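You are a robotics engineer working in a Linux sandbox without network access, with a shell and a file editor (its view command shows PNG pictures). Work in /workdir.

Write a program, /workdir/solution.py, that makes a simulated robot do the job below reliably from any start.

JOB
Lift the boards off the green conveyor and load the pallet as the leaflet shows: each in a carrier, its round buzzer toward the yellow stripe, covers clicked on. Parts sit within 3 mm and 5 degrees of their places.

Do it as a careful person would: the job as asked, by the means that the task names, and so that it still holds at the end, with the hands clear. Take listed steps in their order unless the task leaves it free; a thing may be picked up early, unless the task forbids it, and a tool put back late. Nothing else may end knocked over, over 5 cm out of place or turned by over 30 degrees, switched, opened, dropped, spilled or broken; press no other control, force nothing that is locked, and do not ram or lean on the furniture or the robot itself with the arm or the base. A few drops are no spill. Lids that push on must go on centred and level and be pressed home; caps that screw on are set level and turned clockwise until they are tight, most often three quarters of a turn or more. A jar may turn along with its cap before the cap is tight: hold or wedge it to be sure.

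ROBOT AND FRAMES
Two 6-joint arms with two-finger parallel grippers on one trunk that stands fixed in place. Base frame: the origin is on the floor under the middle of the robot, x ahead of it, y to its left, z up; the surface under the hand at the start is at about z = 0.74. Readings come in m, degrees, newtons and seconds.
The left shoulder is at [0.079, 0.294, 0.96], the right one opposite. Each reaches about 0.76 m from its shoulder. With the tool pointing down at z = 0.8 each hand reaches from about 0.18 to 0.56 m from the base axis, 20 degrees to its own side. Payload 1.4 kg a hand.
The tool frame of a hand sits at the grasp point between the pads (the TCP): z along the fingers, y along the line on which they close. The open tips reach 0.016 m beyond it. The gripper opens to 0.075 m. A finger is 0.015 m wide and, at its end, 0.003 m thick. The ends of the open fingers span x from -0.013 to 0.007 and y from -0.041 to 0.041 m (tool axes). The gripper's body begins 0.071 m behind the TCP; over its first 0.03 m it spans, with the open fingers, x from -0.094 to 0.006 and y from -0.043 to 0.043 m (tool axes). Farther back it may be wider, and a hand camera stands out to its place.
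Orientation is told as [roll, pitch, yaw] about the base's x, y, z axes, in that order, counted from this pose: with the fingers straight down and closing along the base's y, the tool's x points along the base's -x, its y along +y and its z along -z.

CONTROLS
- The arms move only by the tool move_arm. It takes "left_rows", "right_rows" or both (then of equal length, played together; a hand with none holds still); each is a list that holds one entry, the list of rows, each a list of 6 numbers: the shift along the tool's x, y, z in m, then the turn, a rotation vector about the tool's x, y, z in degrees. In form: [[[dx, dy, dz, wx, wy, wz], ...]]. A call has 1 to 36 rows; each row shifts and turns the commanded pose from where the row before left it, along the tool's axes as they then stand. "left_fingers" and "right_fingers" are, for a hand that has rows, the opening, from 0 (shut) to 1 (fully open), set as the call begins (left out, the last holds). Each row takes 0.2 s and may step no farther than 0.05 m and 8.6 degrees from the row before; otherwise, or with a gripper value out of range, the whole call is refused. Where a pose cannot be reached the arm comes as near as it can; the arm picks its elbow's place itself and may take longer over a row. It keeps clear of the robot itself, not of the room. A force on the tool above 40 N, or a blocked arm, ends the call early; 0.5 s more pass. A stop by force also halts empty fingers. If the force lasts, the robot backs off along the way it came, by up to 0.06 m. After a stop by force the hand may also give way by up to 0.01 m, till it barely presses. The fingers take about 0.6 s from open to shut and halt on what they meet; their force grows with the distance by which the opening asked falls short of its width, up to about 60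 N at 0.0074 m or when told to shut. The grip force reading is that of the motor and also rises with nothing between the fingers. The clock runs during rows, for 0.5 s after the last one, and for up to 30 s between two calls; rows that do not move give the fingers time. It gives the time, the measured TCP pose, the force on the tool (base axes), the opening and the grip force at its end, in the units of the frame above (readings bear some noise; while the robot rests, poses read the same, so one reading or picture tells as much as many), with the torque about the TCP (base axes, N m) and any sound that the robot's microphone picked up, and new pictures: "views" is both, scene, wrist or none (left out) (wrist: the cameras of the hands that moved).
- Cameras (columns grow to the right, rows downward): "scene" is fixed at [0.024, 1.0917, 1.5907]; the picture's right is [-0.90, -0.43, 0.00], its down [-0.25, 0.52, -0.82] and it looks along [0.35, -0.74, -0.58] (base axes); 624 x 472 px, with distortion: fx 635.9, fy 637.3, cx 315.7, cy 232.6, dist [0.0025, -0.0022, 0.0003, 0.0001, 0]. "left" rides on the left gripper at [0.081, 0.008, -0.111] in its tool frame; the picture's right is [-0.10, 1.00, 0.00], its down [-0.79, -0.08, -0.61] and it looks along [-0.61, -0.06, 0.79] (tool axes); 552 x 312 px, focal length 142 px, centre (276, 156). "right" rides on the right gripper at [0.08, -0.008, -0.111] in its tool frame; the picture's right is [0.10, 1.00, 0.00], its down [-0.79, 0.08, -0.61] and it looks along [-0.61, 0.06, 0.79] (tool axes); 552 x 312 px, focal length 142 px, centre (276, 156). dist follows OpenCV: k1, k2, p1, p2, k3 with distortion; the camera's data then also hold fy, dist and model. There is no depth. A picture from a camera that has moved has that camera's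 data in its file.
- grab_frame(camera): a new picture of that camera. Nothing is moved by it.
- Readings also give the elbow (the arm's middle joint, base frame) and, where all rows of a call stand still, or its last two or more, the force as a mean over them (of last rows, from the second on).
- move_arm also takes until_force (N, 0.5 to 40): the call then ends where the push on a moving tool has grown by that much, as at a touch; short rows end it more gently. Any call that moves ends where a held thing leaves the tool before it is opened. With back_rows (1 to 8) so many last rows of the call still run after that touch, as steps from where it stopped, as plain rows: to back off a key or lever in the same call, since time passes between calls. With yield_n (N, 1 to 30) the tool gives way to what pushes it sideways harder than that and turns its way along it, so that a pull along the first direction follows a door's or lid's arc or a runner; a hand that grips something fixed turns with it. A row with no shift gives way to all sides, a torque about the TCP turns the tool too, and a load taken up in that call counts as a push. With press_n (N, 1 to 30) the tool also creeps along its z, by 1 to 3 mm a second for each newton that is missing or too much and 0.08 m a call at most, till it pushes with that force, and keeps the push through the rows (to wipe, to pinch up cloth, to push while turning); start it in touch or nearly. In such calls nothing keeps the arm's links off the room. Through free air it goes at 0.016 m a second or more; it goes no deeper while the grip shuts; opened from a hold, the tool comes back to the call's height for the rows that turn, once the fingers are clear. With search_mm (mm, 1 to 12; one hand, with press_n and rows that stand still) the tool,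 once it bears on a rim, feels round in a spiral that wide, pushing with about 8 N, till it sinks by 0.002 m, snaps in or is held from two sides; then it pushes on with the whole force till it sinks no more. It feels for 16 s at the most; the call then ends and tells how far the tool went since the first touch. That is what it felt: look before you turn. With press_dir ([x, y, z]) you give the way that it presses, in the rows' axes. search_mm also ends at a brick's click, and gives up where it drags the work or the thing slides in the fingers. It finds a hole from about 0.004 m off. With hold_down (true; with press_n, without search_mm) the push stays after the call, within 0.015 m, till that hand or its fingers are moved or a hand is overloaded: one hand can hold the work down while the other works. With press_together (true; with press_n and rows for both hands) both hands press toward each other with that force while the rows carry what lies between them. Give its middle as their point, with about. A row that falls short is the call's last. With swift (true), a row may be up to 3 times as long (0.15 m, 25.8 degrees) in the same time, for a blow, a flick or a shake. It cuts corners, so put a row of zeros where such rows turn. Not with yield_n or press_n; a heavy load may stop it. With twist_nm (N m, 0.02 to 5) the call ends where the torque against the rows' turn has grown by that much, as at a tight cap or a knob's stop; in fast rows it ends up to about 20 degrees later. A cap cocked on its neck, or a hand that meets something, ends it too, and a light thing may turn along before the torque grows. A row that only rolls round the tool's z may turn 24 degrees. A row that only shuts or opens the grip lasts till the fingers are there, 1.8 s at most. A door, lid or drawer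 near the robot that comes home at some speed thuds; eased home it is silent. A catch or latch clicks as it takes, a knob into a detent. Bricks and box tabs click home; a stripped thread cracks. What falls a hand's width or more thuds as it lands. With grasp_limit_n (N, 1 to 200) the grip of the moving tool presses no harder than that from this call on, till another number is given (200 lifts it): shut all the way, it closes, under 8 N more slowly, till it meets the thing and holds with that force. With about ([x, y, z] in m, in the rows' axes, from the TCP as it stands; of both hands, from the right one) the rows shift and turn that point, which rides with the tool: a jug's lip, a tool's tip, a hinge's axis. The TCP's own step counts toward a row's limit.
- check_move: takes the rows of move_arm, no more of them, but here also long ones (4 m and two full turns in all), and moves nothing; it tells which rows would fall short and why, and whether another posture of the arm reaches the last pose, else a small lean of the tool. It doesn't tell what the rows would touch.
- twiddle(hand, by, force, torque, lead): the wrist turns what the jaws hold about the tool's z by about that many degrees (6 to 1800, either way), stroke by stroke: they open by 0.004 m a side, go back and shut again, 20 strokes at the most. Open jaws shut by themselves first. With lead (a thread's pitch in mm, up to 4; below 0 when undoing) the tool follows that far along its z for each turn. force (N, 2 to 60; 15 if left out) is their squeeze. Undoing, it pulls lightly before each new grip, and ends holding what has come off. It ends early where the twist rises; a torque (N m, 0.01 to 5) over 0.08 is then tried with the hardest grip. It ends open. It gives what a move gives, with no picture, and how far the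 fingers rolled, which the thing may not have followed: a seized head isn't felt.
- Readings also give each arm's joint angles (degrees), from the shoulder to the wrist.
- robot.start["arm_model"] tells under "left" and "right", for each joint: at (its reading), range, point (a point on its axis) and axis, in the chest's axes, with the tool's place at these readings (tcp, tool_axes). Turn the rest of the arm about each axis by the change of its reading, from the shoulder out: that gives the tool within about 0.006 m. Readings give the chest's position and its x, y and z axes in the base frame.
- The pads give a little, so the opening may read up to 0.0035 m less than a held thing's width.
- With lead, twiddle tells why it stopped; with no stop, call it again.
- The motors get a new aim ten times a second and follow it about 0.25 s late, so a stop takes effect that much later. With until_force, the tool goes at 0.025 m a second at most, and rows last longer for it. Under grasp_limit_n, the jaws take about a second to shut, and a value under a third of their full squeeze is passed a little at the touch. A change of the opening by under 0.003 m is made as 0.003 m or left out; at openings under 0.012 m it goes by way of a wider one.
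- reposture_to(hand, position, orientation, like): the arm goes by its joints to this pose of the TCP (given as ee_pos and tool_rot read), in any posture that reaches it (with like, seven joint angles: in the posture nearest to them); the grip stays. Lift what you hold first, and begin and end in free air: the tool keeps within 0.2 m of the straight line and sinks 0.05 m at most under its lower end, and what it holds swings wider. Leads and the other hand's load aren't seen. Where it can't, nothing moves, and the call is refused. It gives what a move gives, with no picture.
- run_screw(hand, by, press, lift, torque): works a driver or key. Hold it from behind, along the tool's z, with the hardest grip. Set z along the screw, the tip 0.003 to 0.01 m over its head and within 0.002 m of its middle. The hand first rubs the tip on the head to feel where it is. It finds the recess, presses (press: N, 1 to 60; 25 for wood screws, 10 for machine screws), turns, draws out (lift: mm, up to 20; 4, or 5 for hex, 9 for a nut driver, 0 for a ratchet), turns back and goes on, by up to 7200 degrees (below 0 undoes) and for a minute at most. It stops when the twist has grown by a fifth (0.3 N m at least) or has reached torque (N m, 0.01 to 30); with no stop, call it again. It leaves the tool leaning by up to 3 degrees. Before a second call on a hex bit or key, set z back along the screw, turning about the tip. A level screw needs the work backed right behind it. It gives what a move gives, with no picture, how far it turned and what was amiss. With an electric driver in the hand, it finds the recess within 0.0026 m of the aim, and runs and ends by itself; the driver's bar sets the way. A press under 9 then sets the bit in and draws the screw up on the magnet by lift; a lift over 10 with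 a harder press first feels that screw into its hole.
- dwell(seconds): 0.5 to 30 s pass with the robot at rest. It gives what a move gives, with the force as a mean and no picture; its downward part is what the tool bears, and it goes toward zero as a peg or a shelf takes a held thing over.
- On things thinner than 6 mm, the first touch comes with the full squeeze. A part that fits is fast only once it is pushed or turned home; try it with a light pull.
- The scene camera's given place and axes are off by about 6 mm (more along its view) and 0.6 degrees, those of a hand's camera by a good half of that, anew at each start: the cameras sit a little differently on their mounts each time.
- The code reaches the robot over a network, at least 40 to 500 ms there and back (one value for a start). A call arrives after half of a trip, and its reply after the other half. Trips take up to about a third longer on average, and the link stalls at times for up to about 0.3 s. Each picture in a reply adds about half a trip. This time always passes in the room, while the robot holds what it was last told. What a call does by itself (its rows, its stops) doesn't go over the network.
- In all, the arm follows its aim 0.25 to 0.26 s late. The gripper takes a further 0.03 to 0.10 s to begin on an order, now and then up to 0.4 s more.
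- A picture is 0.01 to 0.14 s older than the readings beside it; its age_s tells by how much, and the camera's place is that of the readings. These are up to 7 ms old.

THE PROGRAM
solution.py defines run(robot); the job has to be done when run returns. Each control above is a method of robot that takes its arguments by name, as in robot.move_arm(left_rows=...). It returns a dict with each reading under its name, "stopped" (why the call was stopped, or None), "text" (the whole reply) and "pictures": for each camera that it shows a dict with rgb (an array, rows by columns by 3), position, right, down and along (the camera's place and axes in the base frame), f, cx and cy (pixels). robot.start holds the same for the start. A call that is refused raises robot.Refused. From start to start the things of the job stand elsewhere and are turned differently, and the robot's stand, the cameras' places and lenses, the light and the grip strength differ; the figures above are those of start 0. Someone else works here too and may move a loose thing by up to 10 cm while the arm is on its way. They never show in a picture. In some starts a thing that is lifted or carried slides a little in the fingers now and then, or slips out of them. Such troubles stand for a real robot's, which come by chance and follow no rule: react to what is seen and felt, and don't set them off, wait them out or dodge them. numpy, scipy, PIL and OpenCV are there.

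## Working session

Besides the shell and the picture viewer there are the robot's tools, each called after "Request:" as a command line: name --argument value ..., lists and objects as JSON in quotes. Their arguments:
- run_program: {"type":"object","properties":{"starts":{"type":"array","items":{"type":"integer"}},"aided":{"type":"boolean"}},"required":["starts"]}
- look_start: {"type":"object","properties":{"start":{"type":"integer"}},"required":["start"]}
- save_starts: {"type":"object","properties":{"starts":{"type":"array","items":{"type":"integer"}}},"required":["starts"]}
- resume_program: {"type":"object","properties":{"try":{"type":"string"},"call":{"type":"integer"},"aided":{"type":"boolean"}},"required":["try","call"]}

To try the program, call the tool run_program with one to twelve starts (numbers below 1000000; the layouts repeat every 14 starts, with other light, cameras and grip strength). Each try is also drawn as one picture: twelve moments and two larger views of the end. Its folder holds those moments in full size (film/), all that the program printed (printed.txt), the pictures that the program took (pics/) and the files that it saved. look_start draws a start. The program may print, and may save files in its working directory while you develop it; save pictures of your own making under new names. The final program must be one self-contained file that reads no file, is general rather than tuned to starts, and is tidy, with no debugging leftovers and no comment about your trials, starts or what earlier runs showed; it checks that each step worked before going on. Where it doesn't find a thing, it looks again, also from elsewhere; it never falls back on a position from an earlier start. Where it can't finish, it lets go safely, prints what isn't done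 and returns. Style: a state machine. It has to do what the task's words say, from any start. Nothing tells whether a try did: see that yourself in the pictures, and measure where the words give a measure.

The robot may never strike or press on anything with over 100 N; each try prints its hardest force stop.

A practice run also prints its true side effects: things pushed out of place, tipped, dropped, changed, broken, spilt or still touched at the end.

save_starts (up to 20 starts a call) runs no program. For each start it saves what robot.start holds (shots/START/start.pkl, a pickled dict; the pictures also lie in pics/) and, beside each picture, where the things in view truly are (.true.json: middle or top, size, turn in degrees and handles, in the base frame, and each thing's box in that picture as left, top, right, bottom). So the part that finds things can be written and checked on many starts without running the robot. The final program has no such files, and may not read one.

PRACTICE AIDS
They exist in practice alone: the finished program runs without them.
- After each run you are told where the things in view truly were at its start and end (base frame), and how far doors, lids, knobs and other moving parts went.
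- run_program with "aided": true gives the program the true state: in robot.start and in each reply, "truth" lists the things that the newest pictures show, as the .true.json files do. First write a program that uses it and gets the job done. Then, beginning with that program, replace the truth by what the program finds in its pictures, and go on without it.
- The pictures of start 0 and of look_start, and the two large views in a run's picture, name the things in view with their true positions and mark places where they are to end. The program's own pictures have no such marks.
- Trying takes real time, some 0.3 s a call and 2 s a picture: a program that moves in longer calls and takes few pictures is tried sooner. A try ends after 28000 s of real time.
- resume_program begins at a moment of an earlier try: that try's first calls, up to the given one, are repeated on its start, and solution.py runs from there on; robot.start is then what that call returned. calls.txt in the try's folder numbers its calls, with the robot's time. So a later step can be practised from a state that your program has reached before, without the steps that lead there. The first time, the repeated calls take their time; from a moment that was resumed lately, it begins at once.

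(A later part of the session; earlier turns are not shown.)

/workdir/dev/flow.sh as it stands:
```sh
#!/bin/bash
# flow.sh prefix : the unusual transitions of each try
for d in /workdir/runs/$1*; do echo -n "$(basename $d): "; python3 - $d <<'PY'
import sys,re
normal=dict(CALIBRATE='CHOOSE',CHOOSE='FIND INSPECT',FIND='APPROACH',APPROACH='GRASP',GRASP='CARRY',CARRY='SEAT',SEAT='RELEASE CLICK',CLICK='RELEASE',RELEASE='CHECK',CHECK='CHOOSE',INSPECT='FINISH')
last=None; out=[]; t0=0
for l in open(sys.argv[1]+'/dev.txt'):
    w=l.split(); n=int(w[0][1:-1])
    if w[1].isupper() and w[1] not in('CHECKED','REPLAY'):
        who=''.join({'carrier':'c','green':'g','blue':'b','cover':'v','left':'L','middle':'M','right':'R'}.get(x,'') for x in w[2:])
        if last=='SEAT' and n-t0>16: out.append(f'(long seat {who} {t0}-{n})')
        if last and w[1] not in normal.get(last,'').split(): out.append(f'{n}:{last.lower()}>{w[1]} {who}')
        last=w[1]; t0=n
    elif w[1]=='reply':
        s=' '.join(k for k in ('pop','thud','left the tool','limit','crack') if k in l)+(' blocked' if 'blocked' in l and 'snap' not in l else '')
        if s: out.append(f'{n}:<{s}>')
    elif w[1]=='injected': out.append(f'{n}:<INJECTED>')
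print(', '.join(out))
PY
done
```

```bash
cd /workdir; cat dev/src/f_job.py
```

```text
# ---------------------------------------------------------------- the job

DOWN4 = pose((0, 0, 0), DOWN) #DBG
class State(Enum):
    CALIBRATE = auto()
    CHOOSE = auto()
    HAND_ON = auto()
    FIND = auto()
    APPROACH = auto()
    CLEAR = auto()
    GRASP = auto()
    DRAG = auto()
    CARRY = auto()
    SEAT = auto()
    CLICK = auto()
    RELEASE = auto()
    CHECK = auto()
    RECOVER = auto()
    SEEK = auto()
    SET_DOWN = auto()
    INSPECT = auto()
    FINISH = auto()
    DONE = auto()


TRIES = 20
TRAVEL_Z = 0.89
# Where each kind is looked for: the arm, its tool's pose, and the middle of what it sees.
SURVEYS = {
    CARRIER: [("right", (0.37, -0.35, 1.0, 22), (450, -350, 740)), ("right", (0.5, -0.35, 0.97, 22), (560, -350, 740)),
              ("right", (0.38, -0.5, 0.97, 10), (430, -500, 740)), ("right", (0.45, -0.2, 0.97, 20), (520, -200, 740))],
    BOARD: [("left", (0.494, 0.38, 0.943, 20), (520, 380, 798)), ("left", (0.48, 0.48, 0.96, 20), (520, 500, 798)),
            ("left", (0.48, 0.28, 0.96, 15), (520, 280, 798)), ("left", (0.36, 0.36, 0.95, 10), (400, 360, 740))],
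    COVER: [("left", (0.505, 0.02, 0.944, 30), (600, 0, 740)), ("right", (0.53, -0.17, 0.94, 25), (600, -170, 740)),
            ("left", (0.53, 0.13, 0.94, 25), (600, 130, 740))],
}
# Where a lost part is looked for from: how far back from its last place, how far aside, and how high.
VIEWPOINTS = [(0.03, 0, 0.9), (0.05, 0.06, 0.92), (0.05, -0.06, 0.92), (0.09, 0, 0.97)]


class Job:
    """The state machine: each state is a method that returns the next state."""

    def __init__(self, robot):
        self.arms = {side: Arm(robot, side) for side in ("left", "right")}
        self.arm = None
        self.parts = [Part(CARRIER, slot) for slot in (0, 1, -1)] \
            + [Part(BOARD, slot, f"{colour} board") for slot, colour in ((-1, "green"), (0, "blue"), (1, "green"))] \
            + [Part(COVER, slot) for slot in (0, 1, -1)]
        self.part = None
        self.pallet = shift(430, 0, 740)
        self.sightings = {}
        self.grip = None        # the planned pose of the tool on the part
        self.held = None        # the part's pose in the tool
        self.clarity = 0        # how clearly the last picture showed it there
        self.goal = None        # its seat, as last seen
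        self.stopover = None    # where it is to be set down instead

    def run(self):
        state = State.CALIBRATE
        while state is not State.DONE:
            P(state.name, self.part) #DBG
            state = getattr(self, state.name.lower())()

    # What is where

    def in_slot(self, kind):
        """The part of this kind that shares the slot with the present one."""
        return next(part for part in self.parts if part.kind is kind and part.slot == self.part.slot)

    def seat_of(self, part):
        """A part's place on the pallet: in its slot, or on the carrier as that stands there."""
        slot = shift(SLOT_X, part.slot * SLOT_PITCH, 0) if part.kind is CARRIER else self.in_slot(CARRIER).place
        return levelled(slot, part.kind.seat * MM)

    def load(self, *without):
        """The shape of the pallet with the parts that are loaded."""
        parts = [(part.shape, part.place) for part in self.parts if part.place is not None and part not in without]
        return joined([(PALLET, np.eye(4)), *parts], (PALLET, SHAPES["carrier"]))

    def known(self):
        """Where the others that look like the present part are."""
        return self.part.neighbours + [self.pallet @ other.place for other in self.parts
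                                       if other.shape is self.part.shape and other.place is not None]

    def over_pallet(self, T, margin):
        return (np.abs(offset(self.pallet, T)[:2]) < np.array([68, 160]) + margin).all()

    def sits(self, part, miss):
        """Whether a part that is seen at this offset from its seat is loaded."""
        perched = (np.abs(perch(miss)) > ((2.7, 3) if part.misses else (1.3, 1.8))).any()
        if part.kind is BOARD and part.misses < 4 and perched:
            return False
        return (np.abs(miss) < (3, 3, 3.5, 4, 4, 4)).all() and (part.clicked or part.kind is not COVER)

    def facing(self):
        """The part's pose, turned round if need be so that its x points away from the hand."""
        return self.part.pose @ shift(0, 0, 0, 0 if self.grip[1, 1] > 0 else 180)

    def holds(self):
        return abs(self.arm.opening / MM - self.part.kind.width) < 2.5 and "left the tool" not in str(self.arm.stopped)

    def may_try(self):
        self.part.tries += 1
        return self.part.tries <= TRIES

    # Getting about

    def use(self, side):
        """Make this the working arm, with the other one out of its way."""
        if self.arm and self.arm.side != side:
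            self.park()
        self.arm = self.arms[side]
        return self.arm

    def travel(self, goal, opening=None):
        """Take the empty hand to a pose, over everything on the table."""
        def raised(T):
            return pose((*T[:2, 3], max(T[2, 3], TRAVEL_Z)), T[:3, :3])

        tool = self.arm.tool
        way = [raised(tool), raised(goal)] if distance(tool, goal) > 0.03 else []
        self.arm.go(*[T for T in way if T[2, 3] <= TRAVEL_Z], goal, rest=2, opening=opening)

    def park(self):
        self.travel(tool_at(0.3, self.arm.sign * 0.33, 0.95, 0))

    def bring(self, goal, higher=0):
        """Take the held part over a place, at its carrying height; tells whether it came along."""
        def high(T):
            return pose((*T[:2, 3], TABLE_Z + (self.part.kind.carry + higher) * MM), T[:3, :3]) @ inverse(self.held)

        arm = self.arm
        if arm.tool[2, 3] < high(arm.tool @ self.held)[2, 3] - 8 * MM:
            arm.go(high(arm.tool @ self.held), pace=0.015)
        if self.holds() and (arm.tool @ self.held)[2, 2] < np.cos(10 * DEG):
            arm.go(high(levelled(arm.tool @ self.held, 0)))
        if self.holds():
            arm.go(high(goal), rest=2)
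        return self.holds()

    def plan(self, goal, back=0):
        """The arm and the most upright grip with which it works easily at the part and at a goal, or None.

        The grip lies `back` mm nearer than usual, and keeps the camera above the pallet's load.
        """
        part, (x, z) = self.part, self.part.kind.tips
        tops = [other.kind.seat + other.kind.top for other in self.parts if other.place is not None]
        turn = shift(0, 0, 0, 180 if abs(yaw_of(part.pose)) > 115 else 0)
        options = []
        for side, arm in self.arms.items():
            for tilt in range(6, 47, 2):
                G = turn @ grip(x - back, z, tilt)
                camera = part.pose @ G @ arm.told_mount
                below = max([CARRIER.top, *tops]) if self.over_pallet(camera, 50) else CARRIER.top
                if camera[2, 3] < TABLE_Z + (below + 16) * MM:
                    break
                here, there = (arm.elbow(T @ G) and min(arm.elbow(T @ G), arm.elbow(shift(0, 0, 50) @ T @ G))
                               for T in (part.pose, goal))
                if min(here, there) > 24:
                    strain = np.maximum([tilt - 28, 55 - here, 40 - here, 62 - there, 44 - there], 0)
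                    options.append((tilt + strain @ [1, 0.5, 1, 1, 1.5], side, G))
                if min(here, there) > 62:
                    break
        return min(options, key=lambda option: option[0])[1:] if options else None

    def stopovers(self):
        """Free places on the table for a part that can't go to its seat yet, or not with one grip."""
        part = self.part
        loose = part.neighbours + [other.pose for other in self.parts
                                   if other is not part and other.place is None and other.pose is not None]
        places = [part.home] if part.home is not None and not part.level else []
        places += [shift(x, y, 740, yaw) for yaw in (0, -90, 90) for x, y in ((360, 460), (460, -340))]
        return [T for T in places if T is part.home or all(distance(T, other) > 0.12 for other in loose)]

    # Seeing

    def note(self, view, name, seen, height, noise):
        """Learn from a level thing that was seen; gives its pose in the base frame."""
        arm = self.arm
        arm.learn(seen, height, self.sightings.get((name, arm.side)), noise)
        self.sightings[name, arm.side] = arm.angles, seen
        view.camera = arm.tool @ arm.mount
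        return view.camera @ seen

    def see_pallet(self, view, others=()):
        """Find the pallet with its load, where it was or else anywhere near; gives its pose in the camera."""
        load, start = self.load(), inverse(view.camera) @ self.pallet
        seen, share = fit(view, load, start, self.arm.unsure(start), [view.hand, *others])
        P('    pallet', round(share, 2), offset(start, seen)) #DBG
        if share < 0.65:
            yaws = yaw_of(self.pallet) + np.arange(-32, 33, 8)
            found = spot(view, load, levelled(self.pallet, TABLE_Z), 0.15, yaws, self.arm.unsure, "table", others, 2)
            if not found:
                return None
            seen = max(found, key=lambda item: item[1])[0]
        self.pallet = self.note(view, "pallet", seen, TABLE_Z, units(1.5, 1.5, 1.5, 0.35, 0.35, 0.4))
        return seen

    def see_seat(self, view, seen):
        """The part's seat in the camera, and the loaded pallet as an item; `seen` is where the part itself is."""
        others = [(self.part.shape, seen)]
        pallet = self.see_pallet(view, others)
        if pallet is None:
            return None, None
        seat = self.seat_of(self.part)
        if self.part.kind is not CARRIER:
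            carrier = self.in_slot(CARRIER)
            stands, share = fit(view, carrier.shape, pallet @ carrier.place, units(0.7, 0.7, 0.05, 0.02, 0.02, 0.5),
                                [view.hand, (self.load(carrier), pallet), *others], NARROW)
            P('    carrier', round(share, 2), offset(pallet @ carrier.place, stands)[[0, 1, 5]]) #DBG
            if share > 0.5:
                seat = levelled(inverse(pallet) @ stands, seat[2, 3])
        return pallet @ seat, (self.load(), pallet)

    def backdrop(self, view):
        """The loaded pallet as an item, if the part lies on or at it."""
        pallet = self.see_pallet(view) if self.over_pallet(self.part.pose, 60) else None
        return [] if pallet is None else [(self.load(), pallet)]

    def see_part(self, view, span):
        """Find the loose part again near where it was."""
        part, ground = self.part, ground_under(self.part.pose)
        if not part.level:
            others = self.backdrop(view)
            seen, quality = judge(view, part.shape, inverse(view.camera) @ part.pose, ASKEW / 2, others, ground)
            if quality > GOOD and all(apart(view, part, view.camera @ seen, T) > 0.02 for T in self.known()):
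                part.pose = view.camera @ seen
                return True
            return span > 0.05 and self.see_fallen(view, others)
        height = BELT_Z if ground == "belt" else TABLE_Z
        last = levelled(part.pose, height)
        start, yaws = inverse(view.camera) @ last, yaw_of(last) + np.arange(-4, 5) * (8 if span > 0.05 else 2)
        found = [judge(view, part.shape, start, self.arm.unsure(start), (), ground)]
        found += spot(view, part.shape, last, span, yaws, self.arm.unsure, ground,
                      most=3 if span > 0.05 else 1, turns=part.turns if span > 0.05 else (0,))
        found = [(seen, quality) for seen, quality in found
                 if quality > GOOD and colour_fits(view, part, seen) and not self.over_pallet(view.camera @ seen, 10)]
        if not found:
            return False
        seen = max(found, key=lambda item: item[1] - 5 * distance(view.camera @ item[0], last))[0]
        part.home = part.pose = self.note(view, "part", seen, height, units(2, 2, 2, 0.8, 0.8, 0.8))
        return True

    def see_fallen(self, view, others):
        """Find the part near where it was, however it lies."""
        part = self.part
        found = hunt(view, part, others, self.known())
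        if found:
            T = max(found, key=lambda item: item[1] - 5 * distance(item[0], part.pose))[0]
            either_way = len(part.turns) == 1
            part.pose, part.level = T @ shift(0, 0, 0, 180 if either_way and abs(yaw_of(T)) > 90 else 0), False
            P('  sought', offset(np.eye(4), part.pose), [round(q, 2) for _, q in found], TRUTH(part.kind.name, part.pose)) #DBG
        return bool(found)

    def see_held(self, view, others=()):
        """Measure how the part lies in the fingers. It can slide and turn only between their faces."""
        arm, planned = self.arm, inverse(self.grip)
        slid = step_to(planned, self.held) * [1, 0, 1, 0, 1, 0]
        # A wide search would take one face of the carrier's thin walls for the other.
        tracking = WIDE[5:] if self.part.kind is CARRIER else WIDE[2:]
        best, clarity = None, 0.37
        for x, pitch in ((0, 0), (-7, 0), (7, 0), (0, -8), (0, 8), (0, -16), (0, 16)):
            start = inverse(arm.mount) @ moved(planned, slid + units(x, 0, 0, 0, pitch, 0))
            seen, share = fit(view, self.part.shape, start, units(4, 1, 4, 0.6, 5, 0.8), [view.hand, *others],
                              WIDE if x or pitch else tracking)
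            P('    held', round(share, 2), offset(planned, arm.mount @ seen)) #DBG
            if share > clarity:
                best, clarity = seen, share + 0.04
            if share > self.clarity - 0.14:
                break
        if best is not None:
            self.held, self.clarity = arm.mount @ best, max(clarity, 0.56)
        return best is not None

    def measure(self):
        """How far the held part is from its seat, in mm and degrees, from one picture of both."""
        arm = self.arm
        view = arm.look()
        seat, pallet = self.see_seat(view, inverse(arm.mount) @ self.held)
        if seat is None or not self.see_held(view, [pallet]):
            return None
        self.goal = view.camera @ seat
        miss = offset(self.goal, arm.tool @ self.held)
        P('  miss', miss, arm.force, TRUTH(self.part.kind.name, self.goal)) #DBG
        return miss

    # States

    def calibrate(self):
        """Find each camera's place from its own fingers, and each arm's errors from the pallet."""
        for side in ("right", "left"):
            self.arm = self.arms[side]
            self.park()
        for side in ("left", "right"):
            arm = self.use(side)
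            for y in (0.32, 0.4, 0.24):
                arm.go(tool_at(0.27, arm.sign * y, 0.83, -15), opening=FULL_OPENING, rest=2)
                view = arm.look()
                gains = np.array(PAINT["table"][0]) / np.median(view.rgb[70:125, 170:380], (0, 1))
                view.rgb *= gains
                seen, share = fit(view, *view.hand, units(3.5, 3.5, 3.5, 0.3, 0.3, 0.3), reaches=(10, 8) + WIDE)
< truncated lines 303-316 >
...= all(other.place is not None for other in self.parts[:i] if other.slot == part.slot)
            if part.place is None and part.tries < TRIES and ready:
                self.part = part
                if part.pose is not None:
                    return State.APPROACH
                return State.HAND_ON if part.kind is CARRIER and part.slot == 1 else State.FIND
        return State.INSPECT

    def hand_on(self):
        """If the right arm hardly reaches the left slot, the left arm fills that from the middle one."""
        part, middle = self.part, self.parts[0]
        if middle.place is None or self.arms["right"].elbow(self.pallet @ self.seat_of(part) @ grip(*CARRIER.tips, 26)) > 55:
            return State.FIND
        part.pose, part.level = self.pallet @ middle.place, False
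        self.parts[0] = Part(CARRIER, 0)
        return State.APPROACH

    def find(self):
        """Look for a loose part of the kind, each time from another place."""
        part = self.part
        if not self.may_try():
            return State.CHOOSE
        side, tool, centre = SURVEYS[part.kind][part.surveys % len(SURVEYS[part.kind])]
        part.surveys += 1
        arm, centre = self.use(side), shift(*centre)
        self.travel(tool_at(*tool), part.kind.openings[0] * MM)
        view = arm.look()
        found = spot(view, part.shape, centre, 0.22, np.arange(-50, 51, 10), arm.unsure, ground_under(centre),
                     most=4, turns=part.turns)
        poses = [view.camera @ seen for seen, _ in found if colour_fits(view, part, seen)]
        poses = [T for T in poses if not self.over_pallet(T, 10)]
        if not poses:
            return State.FIND
        wanted = {CARRIER: shift(350, -200, 0), BOARD: shift(520, 600, 0), COVER: shift(600, part.slot * 150, 0)}
        part.pose, *part.neighbours = sorted(poses, key=lambda T: distance(T, wanted[part.kind]))
        part.level = True
        return State.APPROACH

    def approach(self):
        """Choose an arm and a grip, and bring the open fingers over the part; follow it if it has been moved."""
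        part, kind, before = self.part, self.part.kind, self.part.pose
        if not self.may_try():
            return State.CHOOSE
        seat = self.pallet @ self.seat_of(part)
        blocked = kind is COVER and self.in_slot(BOARD).place is None
        for goal in ([] if blocked else [seat]) + self.stopovers():
            plan = self.plan(goal, 0 if goal is seat else 18)
            if plan:
                break
        else:
            return State.FIND if part.level else State.SEEK
        arm, self.grip, self.stopover = self.use(plan[0]), plan[1], None if goal is seat else goal
        P('  plan', plan[0], round(offset(DOWN4, self.grip)[4]), round(arm.elbow(goal @ self.grip)), offset(np.eye(4), part.pose), TRUTH(part.kind.name, part.pose)) #DBG
        self.travel(part.pose @ shift(0, 0, kind.top - kind.tips[1] + 40) @ self.grip, kind.openings[0] * MM)
        self.sightings.pop(("part", arm.side), None)
        view = arm.look()
        if not self.see_part(view, 0.12):
            return State.SEEK
        if np.abs(offset(before, part.pose)).max() > 20:
            return State.APPROACH
        on_belt = part.level and ground_under(part.pose) == "belt"
        return State.CLEAR if on_belt and at_stop_bar(view, self.facing()) else State.GRASP

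    def clear(self):
        """Draw the board off the stop bar, with the shut fingers behind its left row of plugs."""
        arm, part = self.arm, self.part

        def along(y, z):
            return pose(self.facing()[:3, 1] * y * MM + [0, 0, z * MM]) @ part.pose

        arm.go(along(10, 14) @ self.grip, pace=0.01)
        if self.see_part(arm.look(), 0.02):
            arm.go(along(10, 14) @ self.grip, rest=4, opening=0)
            arm.go(along(10, 0) @ self.grip, pace=0.005)
            arm.go(along(38, 0) @ self.grip, pace=0.004, touching=True)
            arm.go(along(34, 20) @ self.grip, pace=0.01)
            part.pose = along(20, 0)
        return State.APPROACH

    def grasp(self):
        """Line the fingers up just over the part, lower them and, unless they stand on something, shut them."""
        arm, part, kind = self.arm, self.part, self.part.kind
        for lift in (9, 5, 5, 5):
            arm.go(part.pose @ shift(0, 0, kind.top - kind.tips[1] + lift) @ self.grip, pace=0.01)
            if not self.see_part(arm.look(), 0.02):
                return State.APPROACH
            P('  above', offset(part.pose, arm.tool @ inverse(self.grip))) #DBG
            if abs(offset(part.pose @ self.grip, arm.tool)[1]) < 1.8:
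                break
        for _ in range(3):
            arm.go(part.pose @ self.grip, pace=0.005)
            P('  down', offset(part.pose, arm.tool @ inverse(self.grip))) #DBG
            error = abs(offset(part.pose, arm.tool @ inverse(self.grip))[2])
            if not 1.8 < error < 10:
                break
        if error < 3.5:
            arm.fingers(0, 6, grasp_limit_n=kind.squeeze)
            P('  opening', arm.opening) #DBG
            self.held, self.clarity = inverse(arm.tool) @ part.pose, 0.64
            if self.holds():
                if self.stopover is not None:
                    return State.SET_DOWN
                perched = kind is BOARD and np.abs(offset(self.pallet @ self.seat_of(part), part.pose)).max() < 6
                return State.DRAG if perched and part.misses != 3 else State.CARRY
            arm.fingers(kind.openings[0] * MM)
        arm.go(shift(0, 0, 40) @ arm.tool, pace=0.012)
        return State.APPROACH if part.level or part.tries % 2 else State.SEEK

    def drag(self):
        """Slide a board off the tab or wall that it lies on; its low edge is in already and stops it."""
        arm, seat = self.arm, self.pallet @ self.seat_of(self.part)
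        way = -perch(offset(seat, self.part.pose))
        push = seat[:3, :3] @ np.r_[3.5 * way / np.linalg.norm(way), -2]
        arm.press(seat[:3, 3], push)
        P('  dragged', way, arm.force) #DBG
        arm.press(seat[:3, 3], np.zeros(3))
        miss = self.measure()
        return State.RELEASE if miss is not None and aside(miss) < 3.5 else State.CARRY

    def carry(self):
        """Bring the part over its seat; if the pallet has been moved or isn't seen, follow it or look from higher up."""
        for higher in (0, 0, 50, 100, 0):
            seat = self.pallet @ self.seat_of(self.part)
            if not self.arm.elbow(seat @ inverse(self.held), spare=0):
                break
            if not self.bring(seat, higher):
                return State.RECOVER
            miss = self.measure()
            if miss is not None and aside(miss) < 12:
                return State.SEAT
        return State.SET_DOWN

    def seat(self):
        """Lower the part in short steps, each aimed anew, and go below the rim only when it is lined up.

        Where it catches, it is lifted clear; if it seemed lined up, it comes down again a little farther or nearer.
        """
        arm, kind = self.arm, self.part.kind
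        height, waits, caught, dodges = kind.rim + 12, 0, 0, 0
        for _ in range(30):
            aim = np.array([kind.entry + (0, 1.2, -1.2, 2, -2, 0)[dodges] * kind.play, 0, height, 0, 0, 0])
            goal = self.goal @ shift(*aim[:3])
            arm.go(goal @ inverse(self.held), pace=0.008 if height > kind.rim + 9 else 0.002, touching=height < kind.rim)
            P('  to', round(height, 1), offset(goal, arm.tool @ self.held), arm.lead()) #DBG
            if not self.holds():
                return State.RECOVER
            miss = self.measure()
            if miss is None or aside(miss) > 12:
                return State.CARRY if self.may_try() else State.SET_DOWN
            if height < 0 and miss[2] < kind.low and aside(miss) < 3.5 + caught:
                return State.CLICK if kind is COVER else State.RELEASE
            if height < 0 or miss[2] > height + 4:
                height, caught = max(kind.rim + 9, miss[2] + 3), caught + 1
                dodges += int(aside(miss - aim) < 1.3 * kind.play)
                if caught > 5:
                    break
            elif miss[2] > kind.rim + 7:
                height = kind.rim + 4
            elif miss[2] > kind.rim and aside(miss - aim) > kind.play and waits < 2:
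                height, waits = max(miss[2] - 1.5, kind.rim + 1.5), waits + 1
            else:
                height, waits = miss[2] - (4 if kind is COVER else 7), 0
                height = -2.5 if height < 2 else height
        return State.SET_DOWN

    def click(self):
        """Press the cover home through its middle, harder until it is heard to snap."""
        arm = self.arm
        middle = (arm.tool @ self.held)[:3, 3]
        arm.sounds.clear()
        for force in (24, 32):
            arm.press(middle, np.array([0, 0, -force]))
            P('  pressed', force, arm.force, arm.sounds, arm.lead()) #DBG
            if arm.sounds:
                break
        arm.press(middle, np.zeros(3))
        return State.RELEASE

    def release(self):
        """Let go. A board is then nudged to either side, so that an edge left on the carrier's wall drops in."""
        arm, part = self.arm, self.part
        part.pose, part.level = arm.tool @ self.held, False
        arm.fingers(part.kind.openings[1] * MM)
        if part.kind is BOARD:
            tool = arm.tool @ shift(0, np.clip(-offset(self.goal, part.pose)[1], -2, 2), 0)
            arm.go(*[tool @ shift(0, y, 0) for y in (6, 6, -6, -6, 0)], pace=0.003, touching=True)
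        arm.go(shift(0, 0, 55) @ arm.tool, pace=0.012, rest=2)
        if part.kind is COVER and arm.sounds:
            part.clicked = arm.sounds[-1] == "snap"
        return State.CHECK

    def check(self):
        """See whether the part that was let go sits right; if not, it is taken again."""
        arm, part = self.arm, self.part
        view = arm.look()
        seat, pallet = self.see_seat(view, inverse(view.camera) @ self.pallet @ self.seat_of(part))
        if seat is None:
            return State.SEEK
        seen, quality = judge(view, part.shape, seat, units(3, 3, 3, 3, 3, 2), [pallet], "table", WIDE[2:])
        miss = offset(seat, seen)
        P('  CHECKED', part, miss, round(quality, 2), arm.sounds, TRUTH(part.kind.name, view.camera @ seat)) #DBG
        if quality <= GOOD:
            return State.SEEK
        if self.sits(part, miss):
            if part.kind is not CARRIER:
                self.in_slot(CARRIER).place = levelled(inverse(pallet[1]) @ seat, CARRIER.seat * MM)
            part.place = levelled(inverse(pallet[1]) @ seen, part.kind.seat * MM)
            return State.CHOOSE
        print(f"The {part} doesn't sit right; taking it again.")
        part.pose, part.misses = view.camera @ seen, part.misses + 1
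        if part.kind is COVER and not part.clicked and ("pop" in arm.sounds or part.misses % 2 == 0):
            # The board under it is in the way: the cover comes off again, and the board is seated anew.
            board = self.in_slot(BOARD)
            board.pose, board.place, board.misses = self.pallet @ board.place, None, 1
        return State.APPROACH

    def recover(self):
        """The part has slipped. What is still in the fingers is carried on or set down; else it is sought."""
        arm, part = self.arm, self.part
        print(f"The {part} has slipped.")
        part.pose, part.level = arm.tool @ self.held, False
        arm.fingers(0, 6)
        if arm.opening > 4 * MM:
            return State.CARRY if self.holds() and self.see_held(arm.look()) and self.may_try() else State.SET_DOWN
        arm.go(shift(0, 0, 40) @ arm.tool, pace=0.012)
        return State.SEEK

    def seek(self):
        """Look for a part that has fallen or isn't where it should be, each time from another side."""
        arm, part = self.arm, self.part
        print(f"Looking for the {part}.")
        x, y = part.pose[:2, 3]
        for _ in VIEWPOINTS:
            if not self.may_try():
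                break
            back, side, z = VIEWPOINTS[part.hunts % len(VIEWPOINTS)]
            part.hunts += 1
            tools = [tool_at(x - back, y + side, z, tilt) for tilt in (15, 25, 35)]
            self.travel(next((tool for tool in tools if arm.elbow(tool) > 40), tools[-1]), FULL_OPENING)
            view = arm.look()
            if self.see_fallen(view, self.backdrop(view)):
                seated = np.abs(offset(self.pallet @ self.seat_of(part), part.pose)).max() < 4
                return State.CHECK if seated and (part.clicked or part.kind is not COVER) else State.APPROACH
        return State.FIND

    def set_down(self):
        """Put the part on a free place that the arm reaches with its present grip, and let go."""
        arm, part = self.arm, self.part
        print(f"Setting the {part} down, to take it anew.")
        places = [T for T in (self.stopover, part.home, *self.stopovers()) if T is not None]
        places = [T for T in places if arm.elbow(T @ inverse(self.held), spare=0)]
        place = places[0] if places else levelled(arm.tool @ self.held, TABLE_Z)
        if not self.bring(place) and arm.opening < 4 * MM:
            return State.RECOVER
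        arm.go(shift(0, 0, 10) @ place @ inverse(self.held), pace=0.012)
        arm.go(shift(0, 0, -3) @ place @ inverse(self.held), pace=0.004, touching=True)
        arm.fingers(part.kind.openings[0] * MM)
        arm.go(shift(0, 0, 50) @ arm.tool, pace=0.012)
        part.pose, part.home, part.level = place, place, True
        return State.CHOOSE

    def inspect(self):
        """Look over the covers once more; one that no picture shows in its place is sought again."""
        arm = self.arm
        doubtful = [part for part in self.parts if part.kind is COVER and part.place is not None]
        for y in (0, 100, -100):
            if not doubtful:
                return State.FINISH
            self.travel(self.pallet @ shift(-30, y, 160) @ tool_at(0, 0, 0, 20), FULL_OPENING)
            view = arm.look()
            pallet = self.see_pallet(view)
            for part in doubtful[:] if pallet is not None else []:
                seen, quality = judge(view, part.shape, pallet @ part.place, units(3, 3, 3, 3, 3, 2),
                                      [(self.load(part), pallet)], "table", WIDE[2:])
                P('  inspected', part, quality, offset(pallet @ part.place, seen)) #DBG
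                if quality > GOOD and self.sits(part, offset(pallet @ part.place, seen)):
                    doubtful.remove(part)
        if not doubtful:
            return State.FINISH
        self.part = part = doubtful[0]
        part.pose, part.place = self.pallet @ part.place, None
        return State.SEEK

    def finish(self):
        self.park()
        for part in self.parts:
            if part.place is None:
                print(f"Not done: the {part}.")
        return State.DONE


def run(robot):
    Job(robot).run()
```

```bash
cd /workdir; bash dev/flow.sh 030; grep -nE " (miss|to|pressed|plan|reply|held|CHECKED|[A-Z_]+) " runs/030_start47/dev.txt | awk '/right cover|cover right|cover/{f=1} f' | cut -c1-190 | tail -n 260 | head -150
```

```text
030_start30: 43:choose>HAND_ON cL, 43:hand_on>APPROACH cL, 103:grasp>APPROACH cR, 193:check>APPROACH gL, 199:grasp>DRAG gL, 202:drag>RELEASE gL, 214:grasp>SET_DOWN vM, 220:set_down>CHOOSE vM, 220:choose>APPROACH vM, (long seat vL 257-277), 294:grasp>SET_DOWN vR, 300:set_down>CHOOSE vR, 300:choose>APPROACH vR
030_start32: 41:choose>HAND_ON cL, 41:hand_on>FIND cL, 113:check>APPROACH gR, 120:grasp>DRAG gR, 123:drag>RELEASE gR
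030_start42: 43:choose>HAND_ON cL, 43:hand_on>FIND cL, 102:<left the tool>, 102:carry>RECOVER gR, 104:recover>SEEK gR, 112:seek>FIND gR, 181:check>APPROACH gL, 187:grasp>DRAG gL, 190:drag>RELEASE gL
030_start43: 41:choose>HAND_ON cL, 41:hand_on>APPROACH cL, 161:approach>CLEAR gL, 167:clear>APPROACH gL
030_start44: 28:<left the tool>, 28:carry>RECOVER cM, 30:recover>SEEK cM, 32:seek>APPROACH cM, 54:choose>HAND_ON cL, 54:hand_on>APPROACH cL, 156:check>APPROACH gR, 165:grasp>DRAG gR, 168:drag>RELEASE gR, 187:grasp>APPROACH bM, 227:check>APPROACH gL, 233:grasp>DRAG gL, 236:drag>RELEASE gL, 248:grasp>APPROACH vM, 251:approach>APPROACH vM, 322:grasp>APPROACH vR, 329:grasp>SET_DOWN vR, 335:set_down>CHOOSE vR, 335:choose>APPROACH vR
030_start45: 47:choose>HAND_ON cL, 47:hand_on>FIND cL, 156:check>APPROACH gL, 162:grasp>DRAG gL, 165:drag>RELEASE gL, (long seat vL 211-229)
030_start46: 28:<left the tool>, 28:carry>RECOVER cM, 30:recover>SEEK cM, 32:seek>APPROACH cM, 52:choose>HAND_ON cL, 52:hand_on>FIND cL, 63:<left the tool>, 63:carry>RECOVER cL, 65:recover>SEEK cL, 67:seek>APPROACH cL, 137:check>APPROACH gR
030_start47: 23:approach>APPROACH cM, 43:choose>HAND_ON cL, 43:hand_on>FIND cL, 142:approach>CLEAR gL, 148:clear>APPROACH gL, 167:check>APPROACH gL, 173:grasp>DRAG gL, 176:drag>CARRY gL, (long seat vL 226-260), (long seat vR 280-340), 340:seat>SET_DOWN vR, 346:set_down>CHOOSE vR, 346:choose>APPROACH vR, (long seat vR 358-418), 418:seat>SET_DOWN vR, 424:set_down>CHOOSE vR, 424:choose>APPROACH vR, (long seat vR 437-497), 497:seat>SET_DOWN vR, 503:set_down>CHOOSE vR, 503:choose>APPROACH vR, 513:<left the tool>, 513:carry>RECOVER vR, 515:recover>SEEK vR, 517:seek>APPROACH vR, (long seat vR 526-580), 580:seat>SET_DOWN vR, 587:set_down>CHOOSE vR, 587:choose>APPROACH vR, (long seat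 vR 596-634)
030_start48: 43:choose>HAND_ON cL, 43:hand_on>APPROACH cL, (long seat vL 221-243)
030_start49: 28:<left the tool>, 28:carry>RECOVER cM, 30:recover>SEEK cM, 32:seek>APPROACH cM, 52:choose>HAND_ON cL, 52:hand_on>APPROACH cL, 65:grasp>APPROACH cL, (long seat cL 74-94), 171:check>APPROACH gR, 178:grasp>DRAG gR, 181:drag>RELEASE gR, 209:check>APPROACH bM, 215:grasp>DRAG bM, 218:drag>RELEASE bM, 247:check>APPROACH gL, 253:grasp>DRAG gL, 256:drag>RELEASE gL
030_start50: 41:choose>HAND_ON cL, 41:hand_on>APPROACH cL, 162:grasp>APPROACH gL, 164:approach>APPROACH gL
1031:[441]     held 0.68 [ 4.3  -0.22  0.71 -0.33 -2.95 -0.26]
1032:[441]   miss [-1.07 -0.07  9.22  0.13  0.18  0.2 ] [-0.2 -0.1  1.5] ([0.469, -0.121, 0.795], 1.0, 3, [0.774, 0.816])
1033:[442]   to 5.2 [-1.13  1.15  2.8   0.15  0.15  0.31] [ 0.39  1.57  0.8  -1.13  0.95  0.64]
1036:[443]     held 0.67 [ 4.24 -0.26  0.75 -0.28 -3.04 -0.3 ]
1037:[443]   miss [-1.35 -0.32  8.05  0.21  0.01  0.17] [-0.8 -0.7  5.4] ([0.469, -0.121, 0.794], 1.0, 3, [0.773, 0.815])
1038:[444]   to 4.0 [-0.38  0.1   4.02  0.29  0.02  0.24] [ 0.59  1.8   0.67 -1.04  1.07  0.73]
1041:[445]     held 0.69 [ 4.17 -0.19  0.72 -0.33 -2.85 -0.17]
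1042:[445]   miss [-1.2  -0.04  7.89  0.2   0.11  0.33] [-1.1 -0.6  5.3] ([0.469, -0.121, 0.794], 1.0, 3, [0.773, 0.815])
1043:[446]   to 3.9 [0.15 0.17 4.22 0.25 0.07 0.38] [ 0.62  1.68  0.94 -1.23  1.12  0.9 ]
1046:[447]     held 0.72 [ 4.08 -0.15  0.73 -0.36 -2.63 -0.12]
1047:[447]   miss [-1.15  0.31  7.87  0.2   0.24  0.37] [-0.3 -0.7  7.4] ([0.469, -0.121, 0.794], 1.0, 3, [0.773, 0.815])
1048:[448]   to 3.9 [0.11 0.49 4.32 0.24 0.25 0.42] [ 0.61  1.55  1.24 -1.56  1.2   0.9 ]
1051:[449]     held 0.71 [ 4.09 -0.09  0.69 -0.31 -2.67 -0.05]
1052:[449]   miss [-1.24  0.46  8.02  0.22  0.05  0.35] [-0.2 -0.9  7.5] ([0.47, -0.121, 0.794], 1.0, 3, [0.773, 0.815])
1053:[450]   to 16.2 [-2.33 -1.88  1.28 -0.37  0.11  0.11] [ 0.42 -1.47 -1.72  1.22  0.44  0.69]
1056:[451]     held 0.64 [ 4.35  0.17  0.52 -0.22 -3.15 -0.02]
1057:[451]   miss [-2.51 -1.72 15.43 -0.3  -0.56 -0.03] [ 0.2 -0.2 -1.6] ([0.468, -0.123, 0.801], 1.0, 3, [0.78, 0.823])
1058:[452]   to 11.2 [-2.59 -1.29 -1.69  0.02  0.6  -0.23] [ 0.03  1.21 -1.68  0.99 -0.58  0.32]
1061:[453]     held 0.7 [ 4.06 -0.07  0.74 -0.17 -2.95 -0.17]
1062:[453]   miss [-2.28  0.47 11.34 -0.06  0.7  -0.13] [-3.  -1.  -0.1] ([0.469, -0.121, 0.797], 1.0, 4, [0.775, 0.819])
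1063:[454]   to 9.8 [-2.14 -0.66 -2.48 -0.13  0.26  0.12] [-0.15  1.19  0.08 -0.41  0.08 -0.43]
1066:[455]     held 0.73 [ 4.03 -0.14  0.8  -0.3  -2.77 -0.18]
1067:[455]   miss [-1.78  0.2   7.47 -0.11  0.39  0.18] [-0.6 -0.3  0.8] ([0.469, -0.121, 0.793], 1.0, 4, [0.772, 0.815])
1068:[456]   to 8.7 [-1.72 -0.42 -0.48 -0.12  0.34  0.08] [-0.16  0.13 -0.38 -0.85  0.58 -0.14]
1071:[457]     held 0.72 [ 4.05 -0.09  0.7  -0.28 -2.67 -0.12]
1072:[457]   miss [-2.1  -0.25  7.49 -0.13  0.35  0.19] [-0.5  1.2  0.6] ([0.469, -0.121, 0.793], 1.0, 4, [0.772, 0.815])
1073:[458]   to 3.5 [-3.4  -0.28  3.01 -0.12  0.57  0.07] [-0.24  1.69  0.46 -1.92  0.69  0.24]
1076:[459]     held 0.69 [ 4.11 -0.07  0.73 -0.27 -2.81 -0.2 ]
1077:[459]   miss [-3.16 -0.09  7.24 -0.02  0.44  0.04] [-3.8 -1.4  4.5] ([0.469, -0.121, 0.793], 1.0, 4, [0.772, 0.815])
1078:[460]   to 8.7 [-2.74  0.   -0.47 -0.04  0.46  0.1 ] [-0.22  1.3  -1.82 -1.1   0.73 -0.41]
1081:[461]     held 0.71 [ 4.12 -0.06  0.68 -0.18 -2.76 -0.19]
1082:[461]   miss [-3.02 -0.    7.72  0.02  0.44  0.06] [-5.2 -0.8  1.8] ([0.469, -0.121, 0.793], 1.0, 4, [0.772, 0.815])
1083:[462]   to 8.7 [-3.43 -0.2  -0.43 -0.17  0.83  0.  ] [-0.26  1.16 -1.44 -1.98  0.82 -0.62]
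1086:[463]     held 0.69 [ 4.18 -0.03  0.71 -0.21 -2.88 -0.19]
1087:[463]   miss [-2.38  0.24  8.14 -0.2   0.67  0.05] [-6.1 -1.9  1.9] ([0.469, -0.121, 0.794], 1.0, 4, [0.772, 0.816])
1088:[464]   to 4.1 [-2.94  0.16  3.66 -0.21  0.68  0.09] [-0.36  1.51  0.96 -2.91  0.83 -0.63]
1091:[465]     held 0.72 [ 4.11 -0.01  0.68 -0.23 -2.75 -0.17]
1092:[465]   miss [-2.52  0.16  7.81 -0.15  0.85  0.14] [-2.1  1.6  6. ] ([0.469, -0.121, 0.794], 1.0, 4, [0.772, 0.816])
1093:[466]   to 8.7 [-2.96  0.17  1.06  0.03  0.57  0.12] [-0.28 -1.5   0.4  -2.05  1.02 -0.59]
1096:[467]     held 0.71 [ 4.13 -0.02  0.75 -0.13 -2.86 -0.18]
1097:[467]   miss [-3.15 -0.06  8.05  0.04  0.28  0.1 ] [ 0.5  1.6 -0.6] ([0.469, -0.121, 0.793], 1.0, 4, [0.772, 0.815])
1098:[468]   to 8.7 [ 1.97 -0.48 -0.62 -0.26 -0.25  0.02] [-0.25  0.96 -1.33 -0.53  0.59 -0.41]
1101:[469]     held 0.67 [ 4.16 -0.04  0.63 -0.09 -2.9  -0.16]
1102:[469]   miss [ 3.54 -0.79  9.96 -0.48 -0.19 -0.12] [-4.1 -0.7  0.7] ([0.475, -0.121, 0.794], 1.0, 3, [0.773, 0.815])
1103:[470]   to 6.0 [ 3.1  -0.05  4.39  0.17 -0.42 -0.02] [-0.03 -0.17  0.91 -1.9  -0.59  0.23]
1108:[471]     held 0.67 [ 4.21 -0.05  0.8  -0.03 -3.17 -0.21]
1109:[471]   miss [ 3.38 -0.85 10.45 -0.1  -0.63 -0.27] [0.8 2.  4.9] ([0.475, -0.121, 0.794], 1.0, 3, [0.773, 0.815])
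1110:[472]   to 16.2 [-0.62  0.5  -0.65  0.08  0.16  0.03] [ 0.14 -1.72 -1.42  0.84 -0.5  -0.04]
1113:[473]     held 0.68 [ 4.19 -0.    0.79 -0.08 -2.86 -0.22]
1114:[473]   miss [-0.49 -0.45 14.26  0.07  0.54 -0.06] [-1.6 -0.3 -1.4] ([0.472, -0.121, 0.798], 1.0, 4, [0.776, 0.82])
1115:[474]   to 11.2 [ 1.97  1.04 -0.42  0.12 -0.62 -0.06] [ 0.34 -0.41  0.08 -0.68  0.55 -0.24]
1120:[475]     held 0.69 [ 4.26  0.04  0.72 -0.12 -2.42 -0.05]
1121:[475]   miss [ 2.94 -0.43 11.86  0.1  -0.12 -0.09] [0.4 0.1 0.1] ([0.475, -0.121, 0.795], 1.0, 3, [0.774, 0.816])
1122:[476]   to 10.4 [ 2.94 -0.28  2.26  0.11 -0.68 -0.12] [ 0.48 -1.42  0.14 -0.76  0.46  0.3 ]
1125:[477]     held 0.63 [ 4.14 -0.05  1.07 -0.02 -3.41 -0.25]
1126:[477]   miss [ 3.22 -0.2  11.9   0.09 -1.64 -0.28] [ 2.1  1.3 -0.6] ([0.475, -0.121, 0.795], 1.0, 2, [0.775, 0.816])
1127:[478]   to 10.4 [ 0.22 -1.27  0.01 -0.1  -0.03 -0.18] [ 0.16  1.15 -1.56  1.04 -0.75 -0.37]
1132:[479]     held 0.71 [ 4.08 -0.02  0.86 -0.02 -3.25 -0.21]
1133:[479]   miss [1.09 0.45 9.83 0.22 0.07 0.15] [-2.3 -2.1 -0.3] ([0.472, -0.12, 0.795], 1.0, 4, [0.774, 0.817])
1134:[480]   to 5.8 [ 2.    1.34  2.42  0.05 -0.32  0.11] [ 0.35  1.18  0.62 -1.16  0.45  0.36]
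1139:[481]     held 0.69 [ 4.09 -0.09  0.79 -0.04 -3.22 -0.27]
1140:[481]   miss [ 3.05  0.34  8.63  0.15 -0.38  0.06] [0.8 0.3 4.7] ([0.474, -0.12, 0.794], 1.0, 3, [0.773, 0.815])
1141:[482]   to 8.7 [ 2.57  0.64  1.    0.14 -0.41  0.02] [ 0.48 -0.82  0.37  1.33  0.51  0.7 ]
1146:[483]     held 0.7 [ 4.2  -0.03  0.77 -0.14 -3.09 -0.17]
1147:[483]   miss [ 1.52 -0.18  8.98 -0.08 -0.3  -0.02] [ 1.7 -0.5  0.1] ([0.473, -0.121, 0.794], 1.0, 3, [0.773, 0.815])
1148:[484]   to 8.7 [-1.29 -0.28 -0.3   0.03  0.22 -0.05] [ 0.45 -0.55 -0.22  1.06 -0.37  0.58]
1153:[485]     held 0.73 [ 4.05  0.01  0.64 -0.15 -2.68 -0.16]
1154:[485]   miss [-2.02 -0.22  8.31 -0.2   0.56 -0.14] [ 0.5  0.4 -0.6] ([0.471, -0.121, 0.793], 1.0, 4, [0.772, 0.815])
1155:[486]   to 4.3 [-0.67 -0.88  3.01 -0.09  0.38 -0.21] [ 0.23  1.31  0.89 -2.16 -0.58 -0.63]
1158:[487]     held 0.73 [ 3.98 -0.02  0.66 -0.21 -2.51 -0.14]
1159:[487]   miss [-0.67  0.55  8.09  0.01  0.49  0.08] [-0.9 -1.2  5.3] ([0.472, -0.12, 0.794], 1.0, 4, [0.772, 0.815])
1160:[488]   to 4.1 [-0.72 -0.58  4.3  -0.15  0.44 -0.02] [ 0.25  1.38  1.11 -2.5   0.57 -0.48]
1165:[489]     held 0.71 [ 3.94 -0.06  0.77 -0.2  -2.61 -0.17]
1166:[489]   miss [-0.46  0.4   8.14  0.02  0.32  0.11] [0.9 0.7 8.2] ([0.472, -0.12, 0.794], 1.0, 4, [0.772, 0.815])
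1167:[490]   to 16.2 [-2.28  1.04 -3.68 -0.08  0.57  0.32] [ 0.31 -2.01  0.31  1.04  0.73  0.49]
1170:[491]     held 0.75 [ 3.96 -0.03  0.7  -0.19 -2.55 -0.16]
1171:[491]   miss [-4.71 -0.73 11.14 -0.23  0.39  0.02] [ 3.4  0.9 -2.2] ([0.468, -0.121, 0.796], 1.0, 4, [0.774, 0.817])
1172:[492]   to 9.6 [ 1.64 -0.59  0.44 -0.02 -0.37 -0.16] [ 0.23  1.11  0.21 -0.62  0.11  0.35]
1177:[493]     held 0.69 [ 3.82 -0.03  0.87 -0.06 -2.96 -0.18]
1178:[493]   miss [ 0.22  0.14 11.79 -0.03 -0.65 -0.13] [ 0.6 -0.1  1.4] ([0.472, -0.12, 0.796], 1.0, 3, [0.775, 0.817])
1179:[494]   to 10.3 [ 1.08  0.09 -0.31  0.19 -0.28  0.01] [ 0.22  1.13 -0.59  1.68 -0.57  0.28]
1182:[495]     held 0.71 [ 3.9  -0.04  0.79 -0.15 -2.59 -0.14]
1183:[495]   miss [-1.32  0.58  8.69  0.16 -0.01  0.2 ] [-1.1 -1.1  2.6] ([0.471, -0.12, 0.794], 1.0, 3, [0.773, 0.815])
1184:[496]   to 4.7 [ 1.11  0.87  4.12 -0.05 -0.23 -0.05] [ 0.26  1.42  0.73 -1.33  0.44  0.52]
1189:[497]     held 0.7 [ 3.94 -0.03  0.74 -0.23 -2.65 -0.14]
1190:[497]   miss [-1.05  0.23  8.64  0.05 -0.3  -0.12] [-0.3  0.8  6.2] ([0.471, -0.121, 0.794], 1.0, 3, [0.773, 0.815])
1191:[497] SET_DOWN cover for the right slot
1192:[503] CHOOSE cover for the right slot
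1193:[503] APPROACH cover for the right slot
1194:[503]   plan right -28 102 [ 628.73 -146.58  741.71    0.12    0.11   -3.19] ([0.625, -0.152, 0.758], -3.0, 0, [0.74, 0.776])
1201:[505] GRASP cover for the right slot
1211:[511] CARRY cover for the right slot
1212:[513]    reply STOP stopped in row 1 (right hand): the held thing left the tool; the commanded pose is now the measured one
1213:[513] RECOVER cover for the right slot
1214:[515] SEEK cover for the right slot
1277:[517] APPROACH cover for the right slot
1278:[517]   plan right -26 99 [ 620.32 -152.3   725.84   -1.43   -2.28   -3.96] ([0.626, -0.149, 0.758], -3.0, 0, [0.74, 0.776])
1390:[519] GRASP cover for the right slot
1395:[523] CARRY cover for the right slot
1398:[526]     held 0.72 [-2.44  0.12  0.77 -0.14 -0.71 -0.07]
1399:[526]   miss [-4.06 -1.26 41.72  0.1  -0.52 -0.17] [ 3.2  0.6 -0.7] ([0.469, -0.122, 0.827], 1.0, 4, [0.805, 0.849])
1400:[526] SEAT cover for the right slot
1401:[527]   to 19.2 [-0.97 -1.05 -5.3  -0.01  0.23 -0.21] [ 0.18  1.22  0.62 -0.78 -0.3  -0.45]
1404:[528]     held 0.69 [-2.82  0.1   0.38 -0.04 -0.01 -0.01]
1405:[528]   miss [-0.29  0.33 15.23  0.09  0.94 -0.  ] [ 0.7 -0.9  1. ] ([0.471, -0.121, 0.801], 1.0, 5, [0.779, 0.824])
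1406:[529]   to 11.2 [-0.34  0.57 -1.62  0.15  0.27  0.06] [ 0.37 -1.51  1.01 -1.23  0.89 -0.36]
1409:[530]     held 0.73 [-3.11  0.    0.64 -0.03  0.02 -0.08]
1410:[530]   miss [-1.22 -0.46  9.35 -0.01  0.06 -0.2 ] [ 2.4  0.2 -1.6] ([0.47, -0.121, 0.794], 1.0, 4, [0.772, 0.816])
1411:[531]   to 5.4 [-0.32  0.08  1.38 -0.17 -0.09 -0.04] [ 0.22  1.56  0.97 -1.43  0.28 -0.61]
1414:[532]     held 0.72 [-3.13 -0.01  0.65 -0.04  0.06 -0.15]
1415:[532]   miss [-0.49 -0.35  8.86 -0.28 -0.12 -0.12] [-0.3 -0.2  4.5] ([0.471, -0.121, 0.793], 1.0, 4, [0.772, 0.815])
1416:[533]   to 4.9 [ 0.66 -0.63  3.8  -0.2  -0.11 -0.11] [-0.02  1.71  1.34 -1.93 -0.54 -0.55]
1419:[534]     held 0.72 [-3.07  0.02  0.65  0.01  0.02 -0.14]
1420:[534]   miss [-0.58 -0.31  9.15 -0.27 -0.18 -0.07] [-0.6 -0.8  6.8] ([0.471, -0.121, 0.793], 1.0, 4, [0.772, 0.815])
1421:[535]   to 16.2 [-0.05 -2.64  0.3  -0.6   0.29 -0.21] [-0.16 -1.58 -1.02  0.29 -0.72 -0.48]
1424:[536]     held 0.68 [-2.85  0.11  0.51  0.07  0.17 -0.26]
1425:[536]   miss [-1.22 -0.65 14.07 -0.45  0.4  -0.15] [-0.4 -0.8 -1.5] ([0.471, -0.121, 0.798], 1.0, 5, [0.776, 0.821])
1426:[537]   to 12.6 [-2.79 -0.43 -1.45 -0.03  0.31 -0.04] [-0.26 -1.35  0.51 -1.25 -0.47 -0.64]
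1429:[538]     held 0.71 [-3.01 -0.02  0.68 -0.04  0.07 -0.27]
1430:[538]   miss [-2.67 -0.14 11.19 -0.17  0.25  0.03] [ 0.9  0.9 -1.6] ([0.469, -0.121, 0.795], 1.0, 5, [0.773, 0.818])
1431:[539]   to 9.7 [ 0.72 -0.16 -1.   -0.25  0.13  0.04] [-0.26  0.96 -0.85 -1.56 -0.64 -0.49]
1434:[540]     held 0.67 [-3.34  0.05  0.72 -0.14  0.14 -0.17]
1435:[540]   miss [ 1.65 -0.06 10.32 -0.45  0.35 -0.04] [-3.1 -2.7  1.1] ([0.474, -0.12, 0.794], 1.0, 4, [0.772, 0.816])
1436:[541]   to 6.3 [ 1.62  0.01  5.14 -0.06 -0.39 -0.02] [-0.26 -0.96  1.16 -1.95 -0.79 -0.33]
1441:[542]     held 0.67 [-3.33  0.02  0.76 -0.04  0.08 -0.24]
1442:[542]   miss [ 0.89 -0.92 11.22 -0.01 -0.41 -0.2 ] [1.2 1.1 1.3] ([0.474, -0.121, 0.794], 1.0, 4, [0.772, 0.815])
1443:[543]   to 16.2 [-3.86  0.17 -2.94 -0.17  0.96  0.25] [ 0.12 -1.86 -0.56  0.03 -0.29  0.05]
1446:[544]     held 0.71 [-2.98  0.01  0.62 -0.16  0.46 -0.24]
1447:[544]   miss [-4.82 -0.75 10.82 -0.15  1.14  0.2 ] [-0.7  0.  -2.4] ([0.468, -0.122, 0.795], 1.0, 5, [0.773, 0.818])
1448:[545]   to 9.3 [ 0.15  0.27  0.17 -0.14 -0.1   0.01] [ 0.25 -1.69  0.85 -1.52  0.54  0.61]
1453:[546]     held 0.66 [-3.09  0.06  0.65 -0.23  0.31 -0.1 ]
1454:[546]   miss [-2.92 -9.4  11.97  0.31  0.24  0.58] [ 1.9  0.8 -0.7] ([0.47, -0.121, 0.794], 1.0, 4, [0.772, 0.816])
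1455:[547]   to 10.5 [-1.36 -8.24  0.3  -1.19  0.53 -0.36] [ 0.77  1.21 -0.99 -0.69 -0.09  1.06]
1460:[548]     held 0.72 [-2.9   0.06  0.54 -0.12  0.52 -0.17]
1461:[548]   miss [-1.3   1.01  9.18 -1.58  0.09 -0.77] [-3.3 -2.7  1.3] ([0.47, -0.12, 0.794], 0.0, 4, [0.772, 0.817])
1462:[549]   to 5.2 [ 2.64 -1.22  4.99 -0.37 -0.53 -0.54] [-0.21 -1.31  1.39 -2.25 -1.28 -0.74]
1465:[550]     held 0.71 [-3.    0.04  0.71 -0.04  0.4  -0.2 ]
1466:[550]   miss [-0.97  0.79  9.19 -0.28 -0.74 -0.22] [2.3 0.4 2.3] ([0.47, -0.12, 0.794], 1.0, 3, [0.773, 0.815])
1467:[551]   to 16.2 [ 1.82  2.72  2.21  0.3  -0.33  0.01] [-0.35 -1.65 -0.6   0.03 -0.47 -0.66]
1470:[552]     held 0.66 [-3.05  0.    0.61 -0.06  0.17 -0.23]
1471:[552]   miss [-1.6   3.16 17.69  0.42 -0.43  0.36] [-0.4  0.8 -2.4] ([0.47, -0.117, 0.803], 1.0, 4, [0.781, 0.825])
1472:[553]   to 11.2 [ 2.92  2.86  1.94  0.36 -0.72  0.28] [-0.43  1.27  0.97 -0.98  0.38 -0.17]
1475:[554]     held 0.64 [-3.04  0.06  0.6  -0.05  0.2  -0.18]
1476:[554]   miss [ 2.05  3.63 14.69  0.61 -0.62  0.44] [-0.4  0.3  2.2] ([0.473, -0.117, 0.8], 1.0, 4, [0.778, 0.822])
1477:[555]   to 11.2 [ 4.93  3.66  3.35  0.71 -0.81 -0.01] [-0.38  1.1   1.49  0.6   0.6   0.69]
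1480:[556]     held 0.66 [-3.07  0.07  0.58 -0.21  0.61 -0.12]
1481:[556]   miss [ 2.46  3.78 14.68  0.45 -0.62  0.  ] [0.2 1.5 5.5] ([0.474, -0.117, 0.8], 1.0, 3, [0.778, 0.821])
1482:[557]   to 11.2 [ 5.48  3.48  4.56  0.56 -1.23  0.04] [-0.48 -0.83  1.5   0.64  0.44 -0.24]
1487:[558]     held 0.65 [-2.94 -0.03  0.9  -0.19  0.06 -0.21]
1488:[558]   miss [ 2.9   3.6  15.1   0.49 -1.77 -0.25] [1.6 1.1 1.4] ([0.474, -0.117, 0.799], 1.0, 3, [0.779, 0.82])
```

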